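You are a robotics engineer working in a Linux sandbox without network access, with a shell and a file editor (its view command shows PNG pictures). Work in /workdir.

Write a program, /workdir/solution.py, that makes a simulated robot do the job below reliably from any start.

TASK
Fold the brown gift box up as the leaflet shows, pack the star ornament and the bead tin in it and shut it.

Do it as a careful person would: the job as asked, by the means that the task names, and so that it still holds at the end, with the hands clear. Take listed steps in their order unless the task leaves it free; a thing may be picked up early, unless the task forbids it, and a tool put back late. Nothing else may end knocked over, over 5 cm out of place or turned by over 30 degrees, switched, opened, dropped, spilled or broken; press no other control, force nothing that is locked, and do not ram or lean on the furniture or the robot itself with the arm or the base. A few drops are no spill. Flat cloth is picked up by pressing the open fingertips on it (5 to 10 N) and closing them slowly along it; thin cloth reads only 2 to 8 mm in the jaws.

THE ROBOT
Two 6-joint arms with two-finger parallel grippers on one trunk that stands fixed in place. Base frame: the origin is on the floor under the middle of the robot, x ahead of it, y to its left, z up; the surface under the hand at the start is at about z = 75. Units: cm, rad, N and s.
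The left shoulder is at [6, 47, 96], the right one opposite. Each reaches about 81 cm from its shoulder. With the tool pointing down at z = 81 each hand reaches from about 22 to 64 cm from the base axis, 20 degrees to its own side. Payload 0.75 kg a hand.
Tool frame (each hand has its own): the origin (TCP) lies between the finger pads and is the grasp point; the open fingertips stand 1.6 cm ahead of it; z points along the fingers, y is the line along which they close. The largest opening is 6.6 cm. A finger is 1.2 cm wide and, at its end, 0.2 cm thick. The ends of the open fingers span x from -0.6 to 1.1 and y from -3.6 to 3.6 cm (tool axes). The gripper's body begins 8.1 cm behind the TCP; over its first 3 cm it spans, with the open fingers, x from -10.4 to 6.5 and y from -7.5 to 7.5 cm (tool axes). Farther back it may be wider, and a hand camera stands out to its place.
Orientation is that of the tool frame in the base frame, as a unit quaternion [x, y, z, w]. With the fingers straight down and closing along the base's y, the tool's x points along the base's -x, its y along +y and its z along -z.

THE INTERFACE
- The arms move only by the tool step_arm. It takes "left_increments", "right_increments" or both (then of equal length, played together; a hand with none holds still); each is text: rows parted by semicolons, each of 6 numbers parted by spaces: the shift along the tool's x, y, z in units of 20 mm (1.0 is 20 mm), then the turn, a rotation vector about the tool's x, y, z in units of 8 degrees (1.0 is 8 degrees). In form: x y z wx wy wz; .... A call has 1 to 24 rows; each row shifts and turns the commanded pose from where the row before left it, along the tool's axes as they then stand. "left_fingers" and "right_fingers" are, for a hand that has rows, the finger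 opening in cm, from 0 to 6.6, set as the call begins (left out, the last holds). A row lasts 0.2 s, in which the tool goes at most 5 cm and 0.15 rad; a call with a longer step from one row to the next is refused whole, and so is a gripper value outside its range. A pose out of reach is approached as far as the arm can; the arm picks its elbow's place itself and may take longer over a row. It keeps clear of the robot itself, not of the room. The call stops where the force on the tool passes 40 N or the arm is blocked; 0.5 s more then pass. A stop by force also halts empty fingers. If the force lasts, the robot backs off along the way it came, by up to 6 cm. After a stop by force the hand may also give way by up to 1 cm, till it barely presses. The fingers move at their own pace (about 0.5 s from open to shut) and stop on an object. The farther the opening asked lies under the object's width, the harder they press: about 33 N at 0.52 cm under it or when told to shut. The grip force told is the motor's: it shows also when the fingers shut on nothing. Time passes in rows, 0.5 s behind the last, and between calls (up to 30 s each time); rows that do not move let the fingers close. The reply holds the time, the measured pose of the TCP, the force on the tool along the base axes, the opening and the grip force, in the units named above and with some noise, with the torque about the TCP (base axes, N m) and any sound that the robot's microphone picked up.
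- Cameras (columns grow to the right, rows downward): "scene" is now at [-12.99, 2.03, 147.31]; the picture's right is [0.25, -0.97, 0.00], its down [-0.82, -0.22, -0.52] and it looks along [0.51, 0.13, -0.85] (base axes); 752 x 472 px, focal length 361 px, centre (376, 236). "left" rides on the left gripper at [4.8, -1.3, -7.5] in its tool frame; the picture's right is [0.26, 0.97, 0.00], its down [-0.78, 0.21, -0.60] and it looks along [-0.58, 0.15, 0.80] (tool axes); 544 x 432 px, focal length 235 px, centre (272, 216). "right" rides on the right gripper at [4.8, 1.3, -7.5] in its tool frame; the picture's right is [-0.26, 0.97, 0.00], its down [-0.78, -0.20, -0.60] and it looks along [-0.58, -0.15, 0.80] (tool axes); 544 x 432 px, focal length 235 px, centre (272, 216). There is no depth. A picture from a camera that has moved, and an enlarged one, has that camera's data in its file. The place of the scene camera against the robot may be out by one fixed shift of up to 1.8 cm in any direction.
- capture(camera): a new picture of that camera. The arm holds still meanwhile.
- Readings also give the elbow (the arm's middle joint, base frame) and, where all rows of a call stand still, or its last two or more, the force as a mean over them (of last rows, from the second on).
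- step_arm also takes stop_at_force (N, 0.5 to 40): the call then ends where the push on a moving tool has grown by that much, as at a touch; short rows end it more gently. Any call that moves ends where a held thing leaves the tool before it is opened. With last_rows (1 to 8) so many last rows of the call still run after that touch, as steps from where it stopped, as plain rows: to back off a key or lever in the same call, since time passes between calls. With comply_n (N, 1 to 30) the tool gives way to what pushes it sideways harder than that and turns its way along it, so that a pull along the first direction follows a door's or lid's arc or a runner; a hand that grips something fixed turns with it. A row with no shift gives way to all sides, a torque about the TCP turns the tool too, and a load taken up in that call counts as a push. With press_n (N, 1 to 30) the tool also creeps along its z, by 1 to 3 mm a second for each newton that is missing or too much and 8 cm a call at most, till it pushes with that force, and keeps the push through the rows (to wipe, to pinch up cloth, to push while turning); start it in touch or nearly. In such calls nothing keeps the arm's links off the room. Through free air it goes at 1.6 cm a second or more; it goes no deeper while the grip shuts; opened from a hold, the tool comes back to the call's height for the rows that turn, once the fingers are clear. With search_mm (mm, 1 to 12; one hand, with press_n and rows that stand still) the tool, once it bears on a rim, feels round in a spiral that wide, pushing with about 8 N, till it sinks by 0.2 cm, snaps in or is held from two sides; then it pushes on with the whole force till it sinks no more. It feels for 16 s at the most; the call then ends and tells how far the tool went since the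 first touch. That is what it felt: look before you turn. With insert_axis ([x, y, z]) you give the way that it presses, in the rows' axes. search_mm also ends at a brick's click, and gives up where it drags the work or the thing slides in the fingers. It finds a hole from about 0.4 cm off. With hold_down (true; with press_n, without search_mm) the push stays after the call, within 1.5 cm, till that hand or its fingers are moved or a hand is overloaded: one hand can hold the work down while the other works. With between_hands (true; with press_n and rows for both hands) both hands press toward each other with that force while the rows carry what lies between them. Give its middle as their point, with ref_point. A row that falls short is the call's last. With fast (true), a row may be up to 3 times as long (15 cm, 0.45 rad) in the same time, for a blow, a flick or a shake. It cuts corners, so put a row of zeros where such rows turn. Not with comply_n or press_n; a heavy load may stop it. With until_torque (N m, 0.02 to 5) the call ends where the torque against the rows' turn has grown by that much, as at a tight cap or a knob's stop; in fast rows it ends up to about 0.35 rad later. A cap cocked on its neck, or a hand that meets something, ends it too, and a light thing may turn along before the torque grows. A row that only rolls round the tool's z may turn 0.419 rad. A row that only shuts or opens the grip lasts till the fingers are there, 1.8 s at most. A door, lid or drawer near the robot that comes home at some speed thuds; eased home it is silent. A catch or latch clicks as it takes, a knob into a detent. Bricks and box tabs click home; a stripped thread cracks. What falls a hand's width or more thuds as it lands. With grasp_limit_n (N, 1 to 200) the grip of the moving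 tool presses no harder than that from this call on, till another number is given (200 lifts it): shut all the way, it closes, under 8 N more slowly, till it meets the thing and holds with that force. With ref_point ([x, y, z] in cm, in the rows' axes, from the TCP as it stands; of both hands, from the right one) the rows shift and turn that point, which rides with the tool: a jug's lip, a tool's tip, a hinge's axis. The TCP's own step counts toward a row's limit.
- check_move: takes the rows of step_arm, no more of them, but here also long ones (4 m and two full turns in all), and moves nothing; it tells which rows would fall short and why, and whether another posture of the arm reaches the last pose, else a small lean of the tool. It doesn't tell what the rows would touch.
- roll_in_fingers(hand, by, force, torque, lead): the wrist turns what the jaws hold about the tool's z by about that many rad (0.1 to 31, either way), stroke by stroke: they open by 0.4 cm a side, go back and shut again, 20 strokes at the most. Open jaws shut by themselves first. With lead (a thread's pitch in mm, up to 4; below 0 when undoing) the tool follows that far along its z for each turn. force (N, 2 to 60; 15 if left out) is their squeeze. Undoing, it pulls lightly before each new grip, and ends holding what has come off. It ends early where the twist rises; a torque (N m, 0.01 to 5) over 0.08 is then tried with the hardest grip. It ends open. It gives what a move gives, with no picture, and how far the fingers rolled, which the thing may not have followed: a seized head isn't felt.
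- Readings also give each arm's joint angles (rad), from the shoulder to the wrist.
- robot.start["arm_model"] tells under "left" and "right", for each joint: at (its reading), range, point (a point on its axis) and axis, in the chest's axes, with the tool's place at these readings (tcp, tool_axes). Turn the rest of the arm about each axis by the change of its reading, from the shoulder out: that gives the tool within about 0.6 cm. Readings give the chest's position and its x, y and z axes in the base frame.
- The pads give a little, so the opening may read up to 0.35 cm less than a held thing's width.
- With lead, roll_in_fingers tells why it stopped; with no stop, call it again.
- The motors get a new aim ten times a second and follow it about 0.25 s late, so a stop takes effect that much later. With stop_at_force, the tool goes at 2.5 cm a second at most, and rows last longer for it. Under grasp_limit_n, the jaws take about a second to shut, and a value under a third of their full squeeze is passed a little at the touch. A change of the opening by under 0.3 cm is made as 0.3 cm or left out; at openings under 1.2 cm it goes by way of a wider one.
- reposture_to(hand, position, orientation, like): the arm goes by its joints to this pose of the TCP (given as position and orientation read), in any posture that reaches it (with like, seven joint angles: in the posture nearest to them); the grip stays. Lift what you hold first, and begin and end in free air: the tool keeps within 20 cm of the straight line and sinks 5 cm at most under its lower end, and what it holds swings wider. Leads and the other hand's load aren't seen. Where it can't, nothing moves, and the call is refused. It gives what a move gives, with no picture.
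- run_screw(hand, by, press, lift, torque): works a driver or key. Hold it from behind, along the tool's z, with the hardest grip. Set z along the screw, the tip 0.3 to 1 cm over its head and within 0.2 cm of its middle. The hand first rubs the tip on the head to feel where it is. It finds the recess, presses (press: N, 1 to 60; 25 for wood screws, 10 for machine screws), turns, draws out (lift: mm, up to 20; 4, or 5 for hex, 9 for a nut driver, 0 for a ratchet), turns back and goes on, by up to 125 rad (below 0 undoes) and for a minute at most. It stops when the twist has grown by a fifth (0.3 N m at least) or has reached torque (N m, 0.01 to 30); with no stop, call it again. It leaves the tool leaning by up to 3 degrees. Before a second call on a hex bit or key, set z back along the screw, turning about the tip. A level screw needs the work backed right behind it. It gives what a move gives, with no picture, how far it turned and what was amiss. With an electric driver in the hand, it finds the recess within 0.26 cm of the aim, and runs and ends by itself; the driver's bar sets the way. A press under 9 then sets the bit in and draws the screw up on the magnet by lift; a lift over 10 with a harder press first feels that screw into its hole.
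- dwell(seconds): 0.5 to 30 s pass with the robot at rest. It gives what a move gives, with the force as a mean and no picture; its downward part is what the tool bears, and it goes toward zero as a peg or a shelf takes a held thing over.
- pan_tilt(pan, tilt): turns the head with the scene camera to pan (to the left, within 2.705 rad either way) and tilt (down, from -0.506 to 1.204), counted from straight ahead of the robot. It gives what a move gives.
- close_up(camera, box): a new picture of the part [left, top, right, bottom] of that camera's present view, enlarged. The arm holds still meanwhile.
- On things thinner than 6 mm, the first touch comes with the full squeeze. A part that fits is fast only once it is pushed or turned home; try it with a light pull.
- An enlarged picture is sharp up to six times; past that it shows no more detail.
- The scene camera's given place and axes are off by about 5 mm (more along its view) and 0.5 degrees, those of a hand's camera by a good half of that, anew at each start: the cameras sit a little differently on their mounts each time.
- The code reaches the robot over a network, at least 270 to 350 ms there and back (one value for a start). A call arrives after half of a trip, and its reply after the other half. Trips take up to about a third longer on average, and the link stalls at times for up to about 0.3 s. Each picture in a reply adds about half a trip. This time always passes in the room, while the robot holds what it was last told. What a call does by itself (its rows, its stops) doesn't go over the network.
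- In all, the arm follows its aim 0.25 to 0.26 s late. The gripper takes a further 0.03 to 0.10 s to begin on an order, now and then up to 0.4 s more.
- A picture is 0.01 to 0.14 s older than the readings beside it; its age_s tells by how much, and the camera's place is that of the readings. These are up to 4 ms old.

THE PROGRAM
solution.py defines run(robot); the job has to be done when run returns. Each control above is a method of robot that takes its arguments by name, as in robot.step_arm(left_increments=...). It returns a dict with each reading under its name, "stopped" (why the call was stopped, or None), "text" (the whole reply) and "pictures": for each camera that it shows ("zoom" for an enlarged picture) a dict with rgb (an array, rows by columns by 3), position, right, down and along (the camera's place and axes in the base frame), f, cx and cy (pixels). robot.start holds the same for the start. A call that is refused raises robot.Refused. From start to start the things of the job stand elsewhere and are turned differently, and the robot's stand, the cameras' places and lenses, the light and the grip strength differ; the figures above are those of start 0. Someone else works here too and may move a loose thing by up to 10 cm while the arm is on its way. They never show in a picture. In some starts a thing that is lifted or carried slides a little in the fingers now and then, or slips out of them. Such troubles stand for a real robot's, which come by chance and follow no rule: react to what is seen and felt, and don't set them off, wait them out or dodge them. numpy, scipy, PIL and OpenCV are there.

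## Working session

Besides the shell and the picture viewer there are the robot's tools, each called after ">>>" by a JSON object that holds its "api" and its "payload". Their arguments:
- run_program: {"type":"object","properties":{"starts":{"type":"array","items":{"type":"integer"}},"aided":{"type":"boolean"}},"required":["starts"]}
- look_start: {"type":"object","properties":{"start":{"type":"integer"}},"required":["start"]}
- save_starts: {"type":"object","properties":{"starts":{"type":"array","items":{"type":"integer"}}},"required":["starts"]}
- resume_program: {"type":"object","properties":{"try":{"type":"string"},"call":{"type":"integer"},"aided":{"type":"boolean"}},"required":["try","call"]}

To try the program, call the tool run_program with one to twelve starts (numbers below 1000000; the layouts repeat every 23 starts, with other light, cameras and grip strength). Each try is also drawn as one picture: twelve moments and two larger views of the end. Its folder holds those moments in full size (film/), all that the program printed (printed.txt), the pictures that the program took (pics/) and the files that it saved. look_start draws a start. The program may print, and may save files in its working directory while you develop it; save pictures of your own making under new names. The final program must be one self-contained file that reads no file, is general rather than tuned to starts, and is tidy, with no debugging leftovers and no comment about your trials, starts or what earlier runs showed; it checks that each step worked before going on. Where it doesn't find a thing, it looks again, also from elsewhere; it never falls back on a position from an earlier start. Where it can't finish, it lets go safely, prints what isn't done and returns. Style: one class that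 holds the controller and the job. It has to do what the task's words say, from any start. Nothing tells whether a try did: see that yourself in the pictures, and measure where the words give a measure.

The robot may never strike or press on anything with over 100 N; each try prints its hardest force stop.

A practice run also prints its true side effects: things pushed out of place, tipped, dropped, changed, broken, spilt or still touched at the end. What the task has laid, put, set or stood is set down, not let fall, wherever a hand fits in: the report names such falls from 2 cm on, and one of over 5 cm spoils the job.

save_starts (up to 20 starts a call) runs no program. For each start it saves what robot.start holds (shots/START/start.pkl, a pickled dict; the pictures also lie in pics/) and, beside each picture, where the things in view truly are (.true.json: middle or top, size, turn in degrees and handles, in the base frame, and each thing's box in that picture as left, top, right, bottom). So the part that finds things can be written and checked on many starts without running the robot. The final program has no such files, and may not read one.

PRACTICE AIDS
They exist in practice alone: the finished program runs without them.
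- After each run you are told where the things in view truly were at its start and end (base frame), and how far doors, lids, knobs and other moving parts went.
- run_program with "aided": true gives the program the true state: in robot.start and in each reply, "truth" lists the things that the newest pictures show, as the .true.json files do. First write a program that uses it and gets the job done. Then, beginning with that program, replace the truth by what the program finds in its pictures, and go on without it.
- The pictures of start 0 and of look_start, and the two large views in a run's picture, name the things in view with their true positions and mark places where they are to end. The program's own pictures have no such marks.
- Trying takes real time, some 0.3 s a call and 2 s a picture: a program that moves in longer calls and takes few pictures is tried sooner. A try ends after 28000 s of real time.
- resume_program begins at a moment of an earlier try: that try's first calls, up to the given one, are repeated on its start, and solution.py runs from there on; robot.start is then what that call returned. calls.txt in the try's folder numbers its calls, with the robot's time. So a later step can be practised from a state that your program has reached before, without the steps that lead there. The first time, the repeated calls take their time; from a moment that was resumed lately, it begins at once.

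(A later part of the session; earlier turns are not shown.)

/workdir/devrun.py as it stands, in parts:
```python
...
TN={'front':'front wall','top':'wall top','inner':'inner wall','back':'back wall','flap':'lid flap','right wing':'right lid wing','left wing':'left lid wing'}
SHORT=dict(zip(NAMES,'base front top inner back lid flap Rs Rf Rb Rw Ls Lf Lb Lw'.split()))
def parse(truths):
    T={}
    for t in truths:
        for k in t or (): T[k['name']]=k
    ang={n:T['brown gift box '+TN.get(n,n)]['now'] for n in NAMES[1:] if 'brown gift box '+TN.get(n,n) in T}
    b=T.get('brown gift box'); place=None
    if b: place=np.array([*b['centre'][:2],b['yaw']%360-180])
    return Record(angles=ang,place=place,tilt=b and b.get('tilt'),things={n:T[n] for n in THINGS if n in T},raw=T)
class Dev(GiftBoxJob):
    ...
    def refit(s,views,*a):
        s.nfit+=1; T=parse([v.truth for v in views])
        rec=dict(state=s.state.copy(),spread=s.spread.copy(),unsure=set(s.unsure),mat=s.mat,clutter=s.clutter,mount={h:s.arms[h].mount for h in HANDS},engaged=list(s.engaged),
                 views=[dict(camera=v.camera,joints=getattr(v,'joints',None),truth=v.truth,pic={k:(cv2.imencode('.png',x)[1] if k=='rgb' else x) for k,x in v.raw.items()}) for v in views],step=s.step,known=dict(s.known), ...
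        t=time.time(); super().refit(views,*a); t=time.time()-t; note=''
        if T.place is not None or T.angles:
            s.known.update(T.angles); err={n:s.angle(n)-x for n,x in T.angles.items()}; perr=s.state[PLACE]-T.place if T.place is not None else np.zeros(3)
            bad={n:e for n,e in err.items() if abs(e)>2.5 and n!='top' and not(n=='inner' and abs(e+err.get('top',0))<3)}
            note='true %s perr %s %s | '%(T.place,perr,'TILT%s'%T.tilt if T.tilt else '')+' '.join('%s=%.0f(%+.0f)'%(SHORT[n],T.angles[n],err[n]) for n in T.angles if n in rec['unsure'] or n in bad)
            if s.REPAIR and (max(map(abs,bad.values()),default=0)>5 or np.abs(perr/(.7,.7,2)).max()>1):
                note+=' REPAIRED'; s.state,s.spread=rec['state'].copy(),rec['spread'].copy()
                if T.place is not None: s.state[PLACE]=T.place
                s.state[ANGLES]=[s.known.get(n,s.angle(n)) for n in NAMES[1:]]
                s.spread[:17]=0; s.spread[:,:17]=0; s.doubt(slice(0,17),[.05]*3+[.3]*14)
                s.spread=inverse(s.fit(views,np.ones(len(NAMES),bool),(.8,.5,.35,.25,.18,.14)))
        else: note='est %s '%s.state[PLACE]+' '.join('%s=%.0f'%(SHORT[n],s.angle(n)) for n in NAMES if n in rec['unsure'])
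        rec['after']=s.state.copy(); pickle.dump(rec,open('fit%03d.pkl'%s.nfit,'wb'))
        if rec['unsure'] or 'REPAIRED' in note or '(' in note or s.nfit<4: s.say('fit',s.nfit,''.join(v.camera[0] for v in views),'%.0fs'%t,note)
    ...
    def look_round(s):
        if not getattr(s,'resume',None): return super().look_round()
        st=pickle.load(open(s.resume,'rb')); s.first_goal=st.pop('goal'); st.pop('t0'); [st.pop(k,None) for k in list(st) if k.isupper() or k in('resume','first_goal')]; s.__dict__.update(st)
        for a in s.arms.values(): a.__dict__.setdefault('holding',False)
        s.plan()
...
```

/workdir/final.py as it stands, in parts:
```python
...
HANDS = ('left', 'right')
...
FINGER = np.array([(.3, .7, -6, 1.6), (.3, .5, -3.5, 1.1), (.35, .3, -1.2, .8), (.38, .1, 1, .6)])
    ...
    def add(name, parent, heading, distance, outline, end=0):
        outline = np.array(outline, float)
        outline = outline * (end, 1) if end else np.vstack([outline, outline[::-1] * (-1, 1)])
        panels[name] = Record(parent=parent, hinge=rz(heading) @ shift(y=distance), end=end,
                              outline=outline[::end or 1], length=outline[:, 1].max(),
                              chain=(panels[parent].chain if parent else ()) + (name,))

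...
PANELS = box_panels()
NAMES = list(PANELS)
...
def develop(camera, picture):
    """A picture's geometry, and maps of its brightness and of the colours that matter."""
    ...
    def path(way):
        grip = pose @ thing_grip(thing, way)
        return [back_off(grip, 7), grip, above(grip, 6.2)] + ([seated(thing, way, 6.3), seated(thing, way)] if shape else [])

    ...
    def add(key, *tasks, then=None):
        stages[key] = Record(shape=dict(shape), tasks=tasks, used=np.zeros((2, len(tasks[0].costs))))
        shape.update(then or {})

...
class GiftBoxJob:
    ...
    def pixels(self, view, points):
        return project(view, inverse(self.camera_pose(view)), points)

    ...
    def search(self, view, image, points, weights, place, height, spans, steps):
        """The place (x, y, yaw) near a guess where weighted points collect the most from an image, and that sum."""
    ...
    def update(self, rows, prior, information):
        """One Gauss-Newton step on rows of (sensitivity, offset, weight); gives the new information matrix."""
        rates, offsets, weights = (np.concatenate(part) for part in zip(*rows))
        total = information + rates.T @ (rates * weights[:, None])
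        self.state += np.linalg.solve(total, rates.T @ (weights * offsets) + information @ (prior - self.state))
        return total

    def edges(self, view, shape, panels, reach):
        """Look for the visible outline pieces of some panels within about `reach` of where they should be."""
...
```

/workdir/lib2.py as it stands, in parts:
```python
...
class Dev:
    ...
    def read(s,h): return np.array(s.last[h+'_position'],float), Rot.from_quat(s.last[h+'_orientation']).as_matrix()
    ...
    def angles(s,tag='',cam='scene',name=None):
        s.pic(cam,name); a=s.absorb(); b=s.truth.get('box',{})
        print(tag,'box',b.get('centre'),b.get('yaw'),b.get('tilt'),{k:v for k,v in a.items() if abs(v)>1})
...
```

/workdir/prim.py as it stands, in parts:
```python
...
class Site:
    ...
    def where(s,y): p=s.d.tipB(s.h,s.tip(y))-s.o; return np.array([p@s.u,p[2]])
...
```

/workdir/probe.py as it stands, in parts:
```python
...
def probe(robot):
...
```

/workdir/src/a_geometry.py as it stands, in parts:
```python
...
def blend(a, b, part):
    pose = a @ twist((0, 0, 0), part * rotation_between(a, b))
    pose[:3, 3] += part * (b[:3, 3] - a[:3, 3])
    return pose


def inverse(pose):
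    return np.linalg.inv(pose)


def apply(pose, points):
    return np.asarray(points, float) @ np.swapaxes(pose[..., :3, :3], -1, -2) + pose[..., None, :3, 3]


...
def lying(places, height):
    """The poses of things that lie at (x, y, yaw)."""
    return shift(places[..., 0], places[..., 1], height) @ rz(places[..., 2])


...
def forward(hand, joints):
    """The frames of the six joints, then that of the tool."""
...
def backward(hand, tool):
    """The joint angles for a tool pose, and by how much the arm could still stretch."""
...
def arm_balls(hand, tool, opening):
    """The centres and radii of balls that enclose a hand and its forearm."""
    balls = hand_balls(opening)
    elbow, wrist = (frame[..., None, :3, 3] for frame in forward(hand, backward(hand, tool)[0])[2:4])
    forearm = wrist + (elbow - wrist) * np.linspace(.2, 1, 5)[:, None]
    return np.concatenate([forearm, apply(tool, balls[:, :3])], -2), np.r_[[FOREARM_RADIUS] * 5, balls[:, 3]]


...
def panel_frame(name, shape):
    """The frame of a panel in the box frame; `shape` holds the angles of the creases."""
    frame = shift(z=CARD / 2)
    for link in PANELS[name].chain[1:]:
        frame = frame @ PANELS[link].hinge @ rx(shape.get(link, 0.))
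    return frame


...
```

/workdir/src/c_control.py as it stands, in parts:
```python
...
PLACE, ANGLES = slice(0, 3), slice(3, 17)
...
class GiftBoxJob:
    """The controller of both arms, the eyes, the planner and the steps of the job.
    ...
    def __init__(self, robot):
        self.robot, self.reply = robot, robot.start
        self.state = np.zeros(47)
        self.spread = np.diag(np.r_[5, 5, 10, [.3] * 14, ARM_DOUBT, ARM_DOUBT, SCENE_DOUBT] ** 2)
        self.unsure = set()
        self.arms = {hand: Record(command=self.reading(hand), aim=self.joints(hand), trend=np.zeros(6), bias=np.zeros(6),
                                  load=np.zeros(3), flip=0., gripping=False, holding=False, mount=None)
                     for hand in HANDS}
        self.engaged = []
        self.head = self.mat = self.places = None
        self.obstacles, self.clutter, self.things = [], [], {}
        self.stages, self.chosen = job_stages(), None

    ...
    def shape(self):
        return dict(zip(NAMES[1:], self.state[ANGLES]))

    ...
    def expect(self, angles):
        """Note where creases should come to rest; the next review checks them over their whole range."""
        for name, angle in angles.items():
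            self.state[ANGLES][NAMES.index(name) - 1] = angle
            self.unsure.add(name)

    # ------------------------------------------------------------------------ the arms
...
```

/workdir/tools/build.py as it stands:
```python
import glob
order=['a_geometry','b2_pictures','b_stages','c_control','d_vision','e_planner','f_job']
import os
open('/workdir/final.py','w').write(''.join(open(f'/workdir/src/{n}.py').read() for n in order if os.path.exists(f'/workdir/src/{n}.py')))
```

```bash
cd /workdir && cat > tools/t2.py <<'EOF'
import sys,re; sys.path.insert(0,'/workdir')
from devrun import *
D=pickle.load(open('runs/061_start0/probe.pkl','rb'))
B=[];F=[]
for d in D:
    m=re.search(r'\(row (\d+): the arm would meet the other arm; short by ([\d.]+)',d['text'])
    if m and int(m[1])>2:
        i=int(m[1])-2; P=blend(d['line'][i-1],d['line'][i],1-min(float(m[2]),.5)/.5); B.append((d,P))
    elif 'every' in d['text']: F.append((d,d['line'][-1]))
def gap(d,P):
    c,r=arm_balls('right',P,d['orr']); C,R=arm_balls('left',d['left'],d['ol']); G=cdist(c,C)-r[:,None]-R
    i,k=np.unravel_index(G.argmin(),G.shape); return G.min(),i,k
if __name__=='__main__':
    print(len(B),len(F))
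    for g in sorted((gap(*b)+(b[0]['orr'],b[0]['ol']) for b in B),reverse=True): print('%.1f %d/%d'%g[:3],end='; ')
EOF
python tools/t2.py
```

```text
134 177
2.0 12/0; 2.0 12/1; 1.8 14/12; 1.7 12/0; 1.7 12/14; 1.6 12/0; 1.5 10/12; 1.5 14/12; 1.5 12/15; 1.4 11/15; 1.4 12/14; 1.3 12/0; 1.3 12/14; 1.3 15/12; 1.3 12/14; 1.3 15/5; 1.2 20/15; 1.2 9/0; 1.1 21/0; 1.1 15/12; 1.1 12/15; 1.0 5/15; 1.0 10/12; 1.0 12/15; 1.0 11/12; 1.0 12/13; 1.0 5/0; 0.9 12/14; 0.9 12/11; 0.9 5/14; 0.9 12/12; 0.9 11/12; 0.8 14/12; 0.7 15/1; 0.7 12/12; 0.7 5/0; 0.7 12/15; 0.6 11/12; 0.6 9/0; 0.6 0/15; 0.6 9/12; 0.6 12/5; 0.6 9/14; 0.6 5/0; 0.5 5/0; 0.5 14/12; 0.5 12/13; 0.5 9/13; 0.5 10/15; 0.5 12/14; 0.4 12/15; 0.4 10/13; 0.4 15/14; 0.4 16/9; 0.3 5/9; 0.3 9/12; 0.3 10/15; 0.3 12/0; 0.3 14/15; 0.2 12/15; 0.2 12/14; 0.2 6/9; 0.2 5/12; 0.1 14/9; 0.1 14/9; 0.1 12/15; 0.0 9/9; 0.0 9/14; 0.0 5/12; 0.0 9/0; 0.0 12/15; -0.0 12/13; -0.0 5/15; -0.0 5/12; -0.0 11/15; -0.0 12/15; -0.1 12/0; -0.1 15/14; -0.1 12/14; -0.1 9/15; -0.2 10/8; -0.2 16/5; -0.2 10/12; -0.2 12/15; -0.2 12/14; -0.2 10/14; -0.3 15/15; -0.3 9/1; -0.3 9/15; -0.3 11/12; -0.4 9/15; -0.4 12/15; -0.4 5/9; -0.4 9/0; -0.4 9/8; -0.4 12/15; -0.5 5/9; -0.5 12/5; -0.5 17/5; -0.5 22/9; -0.5 5/13; -0.5 5/15; -0.6 5/15; -0.6 10/10; -0.6 15/15; -0.6 5/15; -0.6 15/15; -0.7 5/15; -0.7 5/12; -0.7 12/9; -0.8 11/12; -0.8 15/12; -0.8 12/9; -0.9 11/12; -0.9 10/17; -0.9 10/12; -1.0 5/15; -1.0 11/12; -1.2 12/5; -1.2 0/15; -1.3 9/0; -1.3 15/15; -1.3 15/0; -1.3 12/0; -1.4 12/15; -1.5 10/9; -1.5 12/15; -1.8 12/15; -2.0 9/9; -2.0 9/11; -2.1 9/12; -2.4 12/9; -2.9 5/10; -2.9 10/10; 
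```

```bash
cd /workdir && cat > tools/t3.py <<'EOF'
import sys; sys.path.insert(0,'/workdir'); sys.path.insert(0,'/workdir/tools')
from t2 import *
from scipy.optimize import least_squares
S=B+F; nb=len(B)
def fr(h,P):
    f=forward(h,backward(h,P)[0]); return f[2][...,:3,3],f[3][...,:3,3]
PR=np.array([p for d,p in S]); PL=np.array([d['left'] for d,p in S]); OR=np.array([d['orr'] for d,p in S]); OL=np.array([d['ol'] for d,p in S])
ER,WR=fr('right',PR); EL,WL=fr('left',PL)
x0=np.r_[0,6,-9.6,2, 0,3,-9.6,2, 0,-9.6,2, 4.8,0,-7.7,2, -4,-10.5,2.6, -8,-10.5,2.6, 0,-13,3, 0,-16.5,3.3, 0,-20,3.5, 3.8,3.8, 1.6,1.1,.8,.6]
def balls(x,P,O,E,W,m):
    b=[(x[0],s*x[1],x[2],x[3]) for s in(1,-1)]+[(x[4],s*x[5],x[6],x[7]) for s in(1,-1)]+[(x[8],0,x[9],x[10]),(x[11],m*x[12],x[13],x[14])]+[(x[k],0,x[k+1],x[k+2]) for k in range(15,30,3)]
    b=np.array(b); f=FINGER.copy(); f[:,3]=x[32:36]; f=np.tile(f,(len(P),1,1)); f[...,1]+=O[:,None]/2
    b=np.concatenate([np.tile(b,(len(P),1,1)),f,f*(1,-1,1,1)],1)
    t=np.linspace(.15,1,7); c=np.concatenate([apply(P,b[...,:3]),W[:,None]+(E-W)[:,None]*t[:,None]],1)
    return c,np.r_[b[0,:,3],x[30]+(x[31]-x[30])*t]
def G(x):
    c,r=balls(x,PR,OR,ER,WR,1); C,R=balls(x,PL,OL,EL,WL,-1)
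    return (np.linalg.norm(c[:,:,None]-C[:,None],axis=-1)-r[:,None]-R).min((1,2))
def res(x):
    g=G(x); return np.r_[g[:nb],np.minimum(g[nb:],0),.15*(x-x0)]
r=least_squares(res,x0,loss='soft_l1',f_scale=.5); x=r.x; g=G(x)
np.set_printoptions(precision=2)
print(x[:15]);print(x[15:30].reshape(-1,3),x[30:]); print(np.percentile(g[:nb],(0,5,25,50,75,95,100)),np.percentile(g[nb:],(0,5,10)))
EOF
python tools/t3.py
```

```text
[ 0.34  7.25 -9.6   0.59 -1.71  1.82 -6.98  0.35 -0.   -9.63  1.94  5.76  0.8  -9.35  0.38]
[[ -4.56 -11.37   0.58]
 [-10.27 -11.67   1.34]
 [  0.11 -15.2    3.89]
 [ -0.17 -16.07   4.  ]
 [ -0.81 -20.67   3.1 ]] [4.19 5.33 0.78 1.27 0.41 0.32]
[-2.22 -0.94 -0.3   0.12  0.53  1.34  1.67] [-1.66 -0.57 -0.18]
```

```bash
cd /workdir && cat > tools/t4.py <<'EOF'
import sys; sys.path.insert(0,'/workdir'); sys.path.insert(0,'/workdir/tools')
from t2 import *
from scipy.optimize import least_squares
import final
S=B+F; nb=len(B)
PR=np.array([p for d,p in S]); PL=np.array([d['left'] for d,p in S]); OR=np.array([d['orr'] for d,p in S]); OL=np.array([d['ol'] for d,p in S])
def fr(h,P):
    f=forward(h,backward(h,P)[0]); return f[2][...,:3,3],f[3][...,:3,3]
ER,WR=fr('right',PR); EL,WL=fr('left',PL)
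def G(body,fore):
    def balls(P,O,E,W):
        f=np.tile(FINGER,(len(P),1,1)); f[...,1]+=O[:,None]/2
        b=np.concatenate([np.tile(body,(len(P),1,1)),f,f*(1,-1,1,1)],1); t=np.linspace(.2,1,5)
        return np.concatenate([apply(P,b[...,:3]),W[:,None]+(E-W)[:,None]*t[:,None]],1),np.r_[b[0,:,3],[fore]*5]
    c,r=balls(PR,OR,ER,WR); C,R=balls(PL,OL,EL,WL)
    return (np.linalg.norm(c[:,:,None]-C[:,None],axis=-1)-r[:,None]-R).min((1,2))
def mk(x):
    return np.array([(x[0],y*x[1]/6,x[2],2) for y in(-6,-3,0,3,6)]+[(x[3],0,x[4],2),(x[5],0,x[6],2.6),(x[7],0,x[8],2.6),(0,0,-13,x[9]),(0,0,-16.5,x[10]),(0,0,-20,x[11])]),x[12]
x0=np.array([0,6,-9.6,4.8,-7.7,-4,-10.5,-8,-10.5,3,3.3,3.5,3.8])
def res(x):
    g=G(*mk(x[:-1]))-x[-1]; return np.r_[g[:nb]*np.where(g[:nb]>0,3,1),np.minimum(g[nb:],0),.5*(x[:-1]-x0)]
x=least_squares(res,np.r_[x0,1]).x; np.set_printoptions(precision=2); print(x)
for xx in (x0,x[:-1]):
    g=G(*mk(xx)); print(np.percentile(g[:nb],(0,5,25,50,75,95,100)),np.percentile(g[nb:],(0,5,10)))
EOF
python tools/t4.py
```

```text
[ -0.23   7.02  -9.76   5.21  -8.71  -5.32  -8.2   -9.88 -11.63   4.94   5.49   4.63   6.3   -2.01]
[-2.89 -1.61 -0.54  0.04  0.69  1.52  2.01] [-3.64 -3.   -2.69]
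[-4.92 -3.86 -2.94 -2.53 -1.92 -1.26 -0.9 ] [-3.96 -3.42 -3.25]
```

```bash
cd /workdir && sed -i "s/d\['left'\]/d['lc']/" tools/t3.py tools/t4.py && python tools/t3.py && python tools/t4.py
```

```text
[  0.14   7.2   -9.84   0.77  -1.05   2.66 -10.09   0.76  -0.06  -9.87   1.62   7.43   1.91  -7.98   0.  ]
[[ -4.87 -12.19   0.12]
 [-10.35 -11.61   1.41]
 [  0.61 -15.04   3.63]
 [ -1.23 -16.19   3.28]
 [ -0.3  -20.58   3.05]] [4.   5.08 1.68 1.38 0.02 0.34]
[-2.16 -0.9  -0.19  0.08  0.53  1.26  1.78] [-2.05 -0.5  -0.24]
[ -0.7    6.82  -9.24   5.6   -8.16  -1.97  -8.48  -9.74 -11.22   5.06   5.44   4.45   6.22  -1.89]
[-2.81 -1.78 -0.48  0.22  0.85  1.44  1.99] [-3.93 -2.89 -2.7 ]
[-4.83 -3.67 -2.79 -2.34 -1.76 -1.23 -0.94] [-4.38 -3.2  -3.03]
```

```bash
cd /workdir && cat > tools/vis.py <<'EOF'
"""Offline replay of saved fits. usage: vis.py run fitno... (draws overlay) | import"""
import sys,glob; sys.path.insert(0,'/workdir')
from devrun import *
START=pickle.load(open('/workdir/shots/0/start.pkl','rb'))
J=GiftBoxJob(Record(start=START))
def load(path):
    r=pickle.load(open(path,'rb')); J.state=r['state'].copy(); J.spread=r['spread'].copy(); J.mat=r['mat']; J.clutter=r['clutter']
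    J.unsure=dict(r['unsure']) if isinstance(r['unsure'],dict) else None
    if J.unsure is None:
        n=int(path[-7:-4]); prev=path[:-7]+'%03d.pkl'%(n-1)
        old=pickle.load(open(prev,'rb'))['after'] if os.path.exists(prev) else r['state']
        J.unsure={k:old[3+NAMES.index(k)-1] for k in r['unsure']}
    for h in HANDS: J.arms[h].mount=r['mount'][h]
    views=[]
    for v in r['views']:
        p=dict(v['pic']); p['rgb']=cv2.imdecode(p['rgb'],1); w=develop(v['camera'],p); w.joints=v['joints']; w.rgb=p['rgb']; views.append(w)
    T=parse([v['truth'] for v in r['views']]); return r,views,T
def draw(view,reach=.14,shape=None):
    k=1.6; im=cv2.resize(view.rgb[...,::-1],None,fx=k,fy=k,interpolation=cv2.INTER_CUBIC)
    f=J.edges(view,shape or J.shape(),np.ones(len(NAMES),bool),reach)
    a=(J.pixels(view,f.points)+.5)*k-.5; b=(J.pixels(view,f.points+f.across*f.offset[:,None])+.5)*k-.5
    for p,q,s in zip(a,b,f.strength):
        cv2.circle(im,tuple(np.rint(p*8).astype(int)),12,(255,0,0) if s>.2 else (0,0,255),-1,cv2.LINE_AA,3)
        if s>.2: cv2.circle(im,tuple(np.rint(q*8).astype(int)),8,(0,255,255),-1,cv2.LINE_AA,3)
    return im
def errs(T,names=None):
    e={n:J.angle(n)-x for n,x in T.angles.items()}
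    if 'top' in e and 'inner' in e: e['inner']+=e.pop('top')
    return e
def show(T,r):
    e=errs(T); return '%s '%(J.state[PLACE]-T.place if T.place is not None else '')+' '.join('%s=%.0f(%+.0f)'%(SHORT[n],T.angles[n],x) for n,x in e.items() if n in r['unsure'] or abs(x)>2.5)
if __name__=='__main__':
    ims=[]
    for n in sys.argv[2:]:
        r,views,T=load(glob.glob('/workdir/runs/%s_*/fit%03d.pkl'%(sys.argv[1],int(n)))[0]); t=time.time(); J.refit(views); print(n,show(T,r),'%.1fs'%(time.time()-t)); ims+=[draw(v) for v in views if v.camera[0] in os.environ.get('C','slr')]
    W=max(i.shape[1] for i in ims); H=max(i.shape[0] for i in ims); ims=[np.pad(i,((0,H-i.shape[0]),(0,W-i.shape[1]),(0,0))) for i in ims]; ims+=[ims[0]*0]*(len(ims)%2*(len(ims)>1))
    cv2.imwrite('/workdir/m.png',np.vstack([np.hstack(ims[k:k+2]) for k in range(0,len(ims),2)]))
EOF
python - <<'EOF'
p='/workdir/src/c_control.py'; s=open(p).read()
s=s.replace("self.unsure = set()","self.unsure = {}")
s=s.replace('''        """Note where creases should come to rest; the next review checks them over their whole range."""
        for name, angle in angles.items():
            self.state[ANGLES][NAMES.index(name) - 1] = angle
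            self.unsure.add(name)
''','''        """Note where creases should come to rest; the next look checks them over their whole range."""
        for name, angle in angles.items():
            self.unsure.setdefault(name, self.angle(name))
            self.state[ANGLES][NAMES.index(name) - 1] = angle
''')
open(p,'w').write(s)
p='/workdir/devrun.py'; s=open(p).read()
s=s.replace("unsure=set(s.unsure)","unsure=dict(s.unsure)").replace("s.__dict__.update(st)\n","s.__dict__.update(st); s.unsure={}\n")
open(p,'w').write(s)
EOF
python tools/build.py; python tools/vis.py 059 39
```

```text
39 [0.1 0.1 0. ] front=46(-4) inner=44(+11) Rw=1(+3) Ls=78(+3) Lw=1(-3) 0.8s
```

View /workdir/m.png

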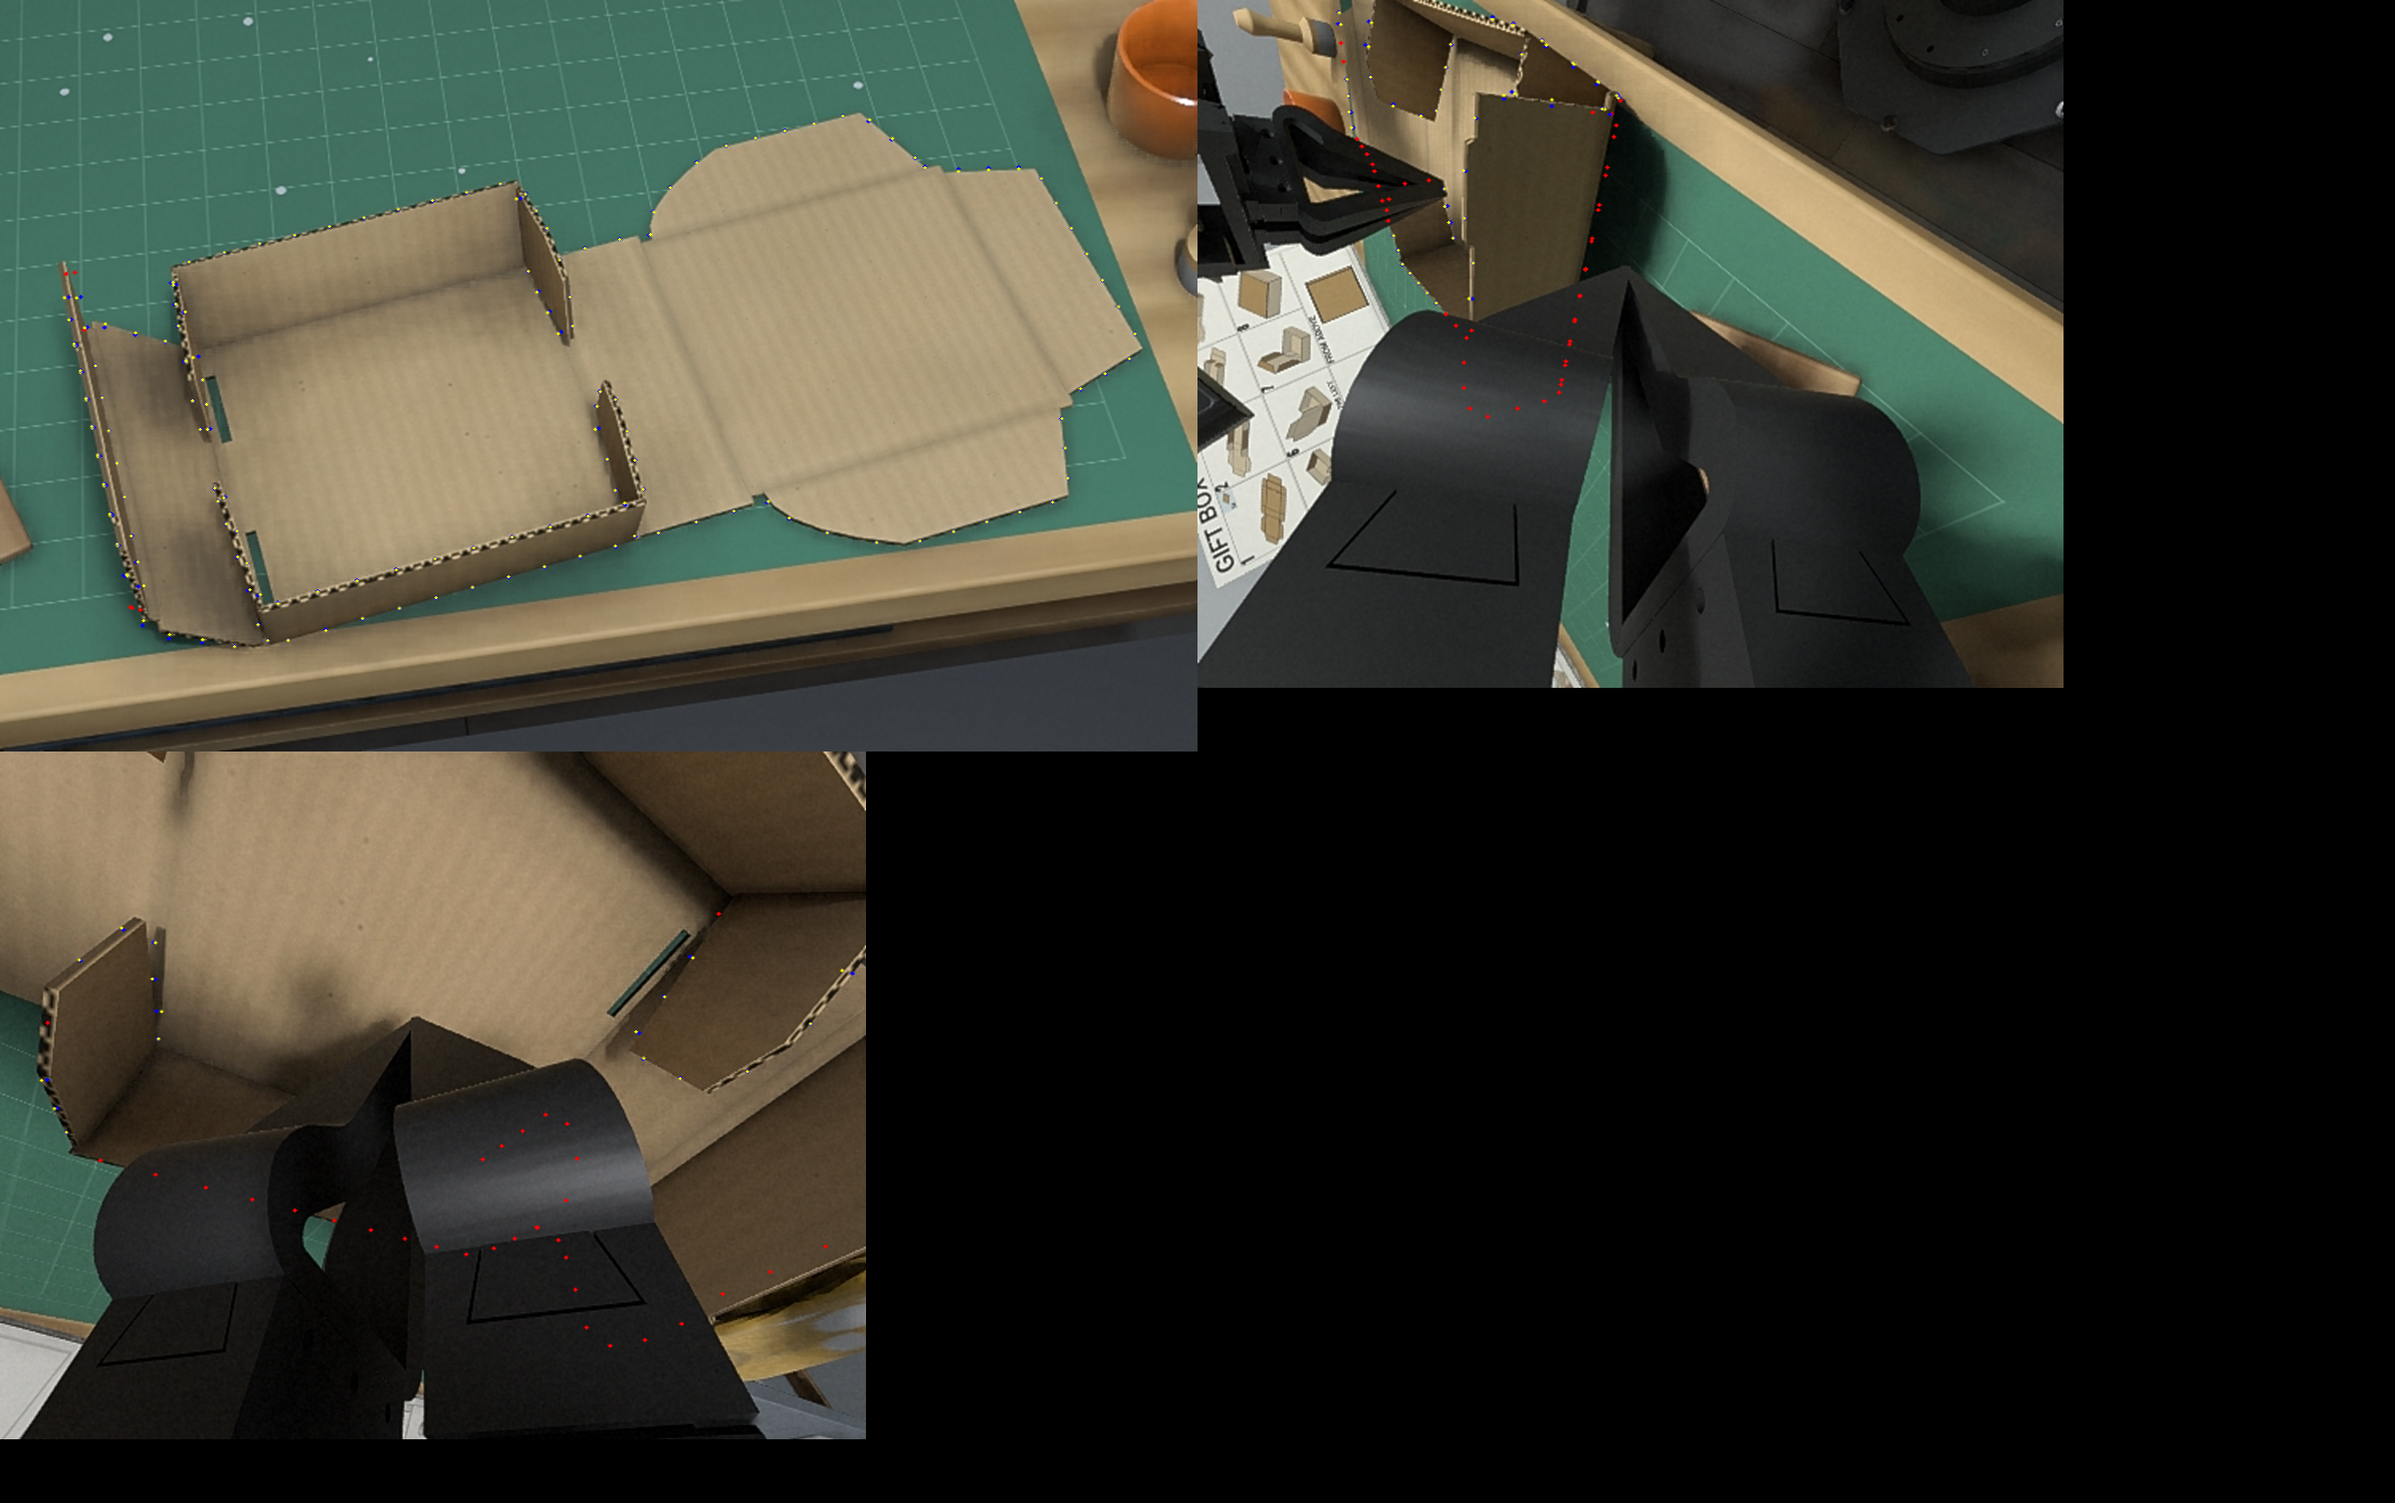

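```bash
cd /workdir && cat > tools/t5.py <<'EOF'
import sys,glob; sys.path.insert(0,'/workdir')
from devrun import *
import collections
np.set_printoptions(precision=2)
R=collections.defaultdict(list)
for f in sorted(glob.glob('runs/%s_*/fit*.pkl'%sys.argv[1])):
    r=pickle.load(open(f,'rb')); T=parse([v['truth'] for v in r['views']])
    if T.place is None: continue
    for n in T.angles:
        if not all(k in T.angles for k in PANELS[n].chain[1:]): continue
        P=lying(T.place,75.)@panel_frame(n,T.angles); t=T.raw['brown gift box '+TN.get(n,n)]
        c=apply(inverse(P),[t['centre']])[0]; o=PANELS[n].outline
        R[n,tuple(int(round(T.angles[k]/30)*30) for k in PANELS[n].chain[1:])].append(c-np.r_[(o.min(0)+o.max(0))/2,0])
for k,v in sorted(R.items()): print(k,len(v),np.mean(v,0))
EOF
python tools/t5.py 059
```

```text
('back', (0,)) 47 [-0.04  0.02  0.  ]
('flap', (0, 0, 0)) 20 [-0.08  0.09  0.02]
('front', (0,)) 32 [-0.01  0.04  0.04]
('front', (30,)) 3 [-0.07  0.01  0.03]
('front', (60,)) 10 [-0.04  0.02 -0.  ]
('inner', (0, 0, 0)) 22 [ 0.02 -0.08  0.01]
('inner', (0, 0, 30)) 8 [-0.09 -0.06 -0.  ]
('inner', (0, 0, 90)) 1 [-0.06 -0.08 -0.01]
('inner', (30, 0, 60)) 3 [-0.05 -0.07  0.03]
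('inner', (60, 0, 30)) 5 [-0.05 -0.08  0.01]
('inner', (60, 0, 60)) 3 [ 0.01 -0.06 -0.05]
('inner', (60, 0, 90)) 1 [-0.03 -0.07  0.01]
('left back ear', (0, 0)) 8 [ 0.01 -0.    0.  ]
('left back ear', (30, 0)) 4 [-0.    0.01 -0.02]
('left back ear', (90, 0)) 2 [ 0.04 -0.01  0.03]
('left back ear', (90, 90)) 26 [ 0.05 -0.01  0.  ]
('left front ear', (0, 0)) 2 [-0.04 -0.08 -0.03]
('left front ear', (30, 0)) 4 [-0.01 -0.03 -0.  ]
('left front ear', (90, 0)) 12 [-0.04 -0.06 -0.01]
('left front ear', (90, 90)) 16 [-0.07 -0.05 -0.  ]
('left side', (0,)) 9 [-0.02  0.01 -0.04]
('left side', (30,)) 4 [-0.    0.03  0.  ]
('left side', (90,)) 30 [-0.02  0.04  0.02]
('left wing', (0, 0, 0)) 32 [ 0.43 -0.18  0.02]
('lid', (0, 0)) 41 [-0.06  0.06 -0.01]
('right back ear', (0, 0)) 3 [-0.15  0.06 -0.05]
('right back ear', (30, 0)) 4 [-0.08  0.02 -0.03]
('right back ear', (90, 0)) 9 [-0.09  0.04  0.04]
('right back ear', (90, 90)) 26 [-0.04  0.05 -0.02]
('right front ear', (0, 0)) 3 [ 0.09 -0.1  -0.05]
('right front ear', (30, 0)) 4 [ 0.03 -0.11 -0.04]
('right front ear', (90, 0)) 16 [ 0.06 -0.09 -0.  ]
('right front ear', (90, 90)) 19 [ 0.03 -0.11  0.02]
('right side', (0,)) 3 [-0.03  0.01 -0.05]
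('right side', (30,)) 4 [-0.02  0.02 -0.05]
('right side', (90,)) 36 [-0.02  0.03  0.01]
('right wing', (0, 0, 0)) 30 [-0.48 -0.29  0.01]
('top', (0, 0)) 32 [-0.01  0.    0.02]
('top', (30, 0)) 3 [-0.06  0.05  0.02]
('top', (60, 0)) 9 [-0.04  0.    0.01]
```

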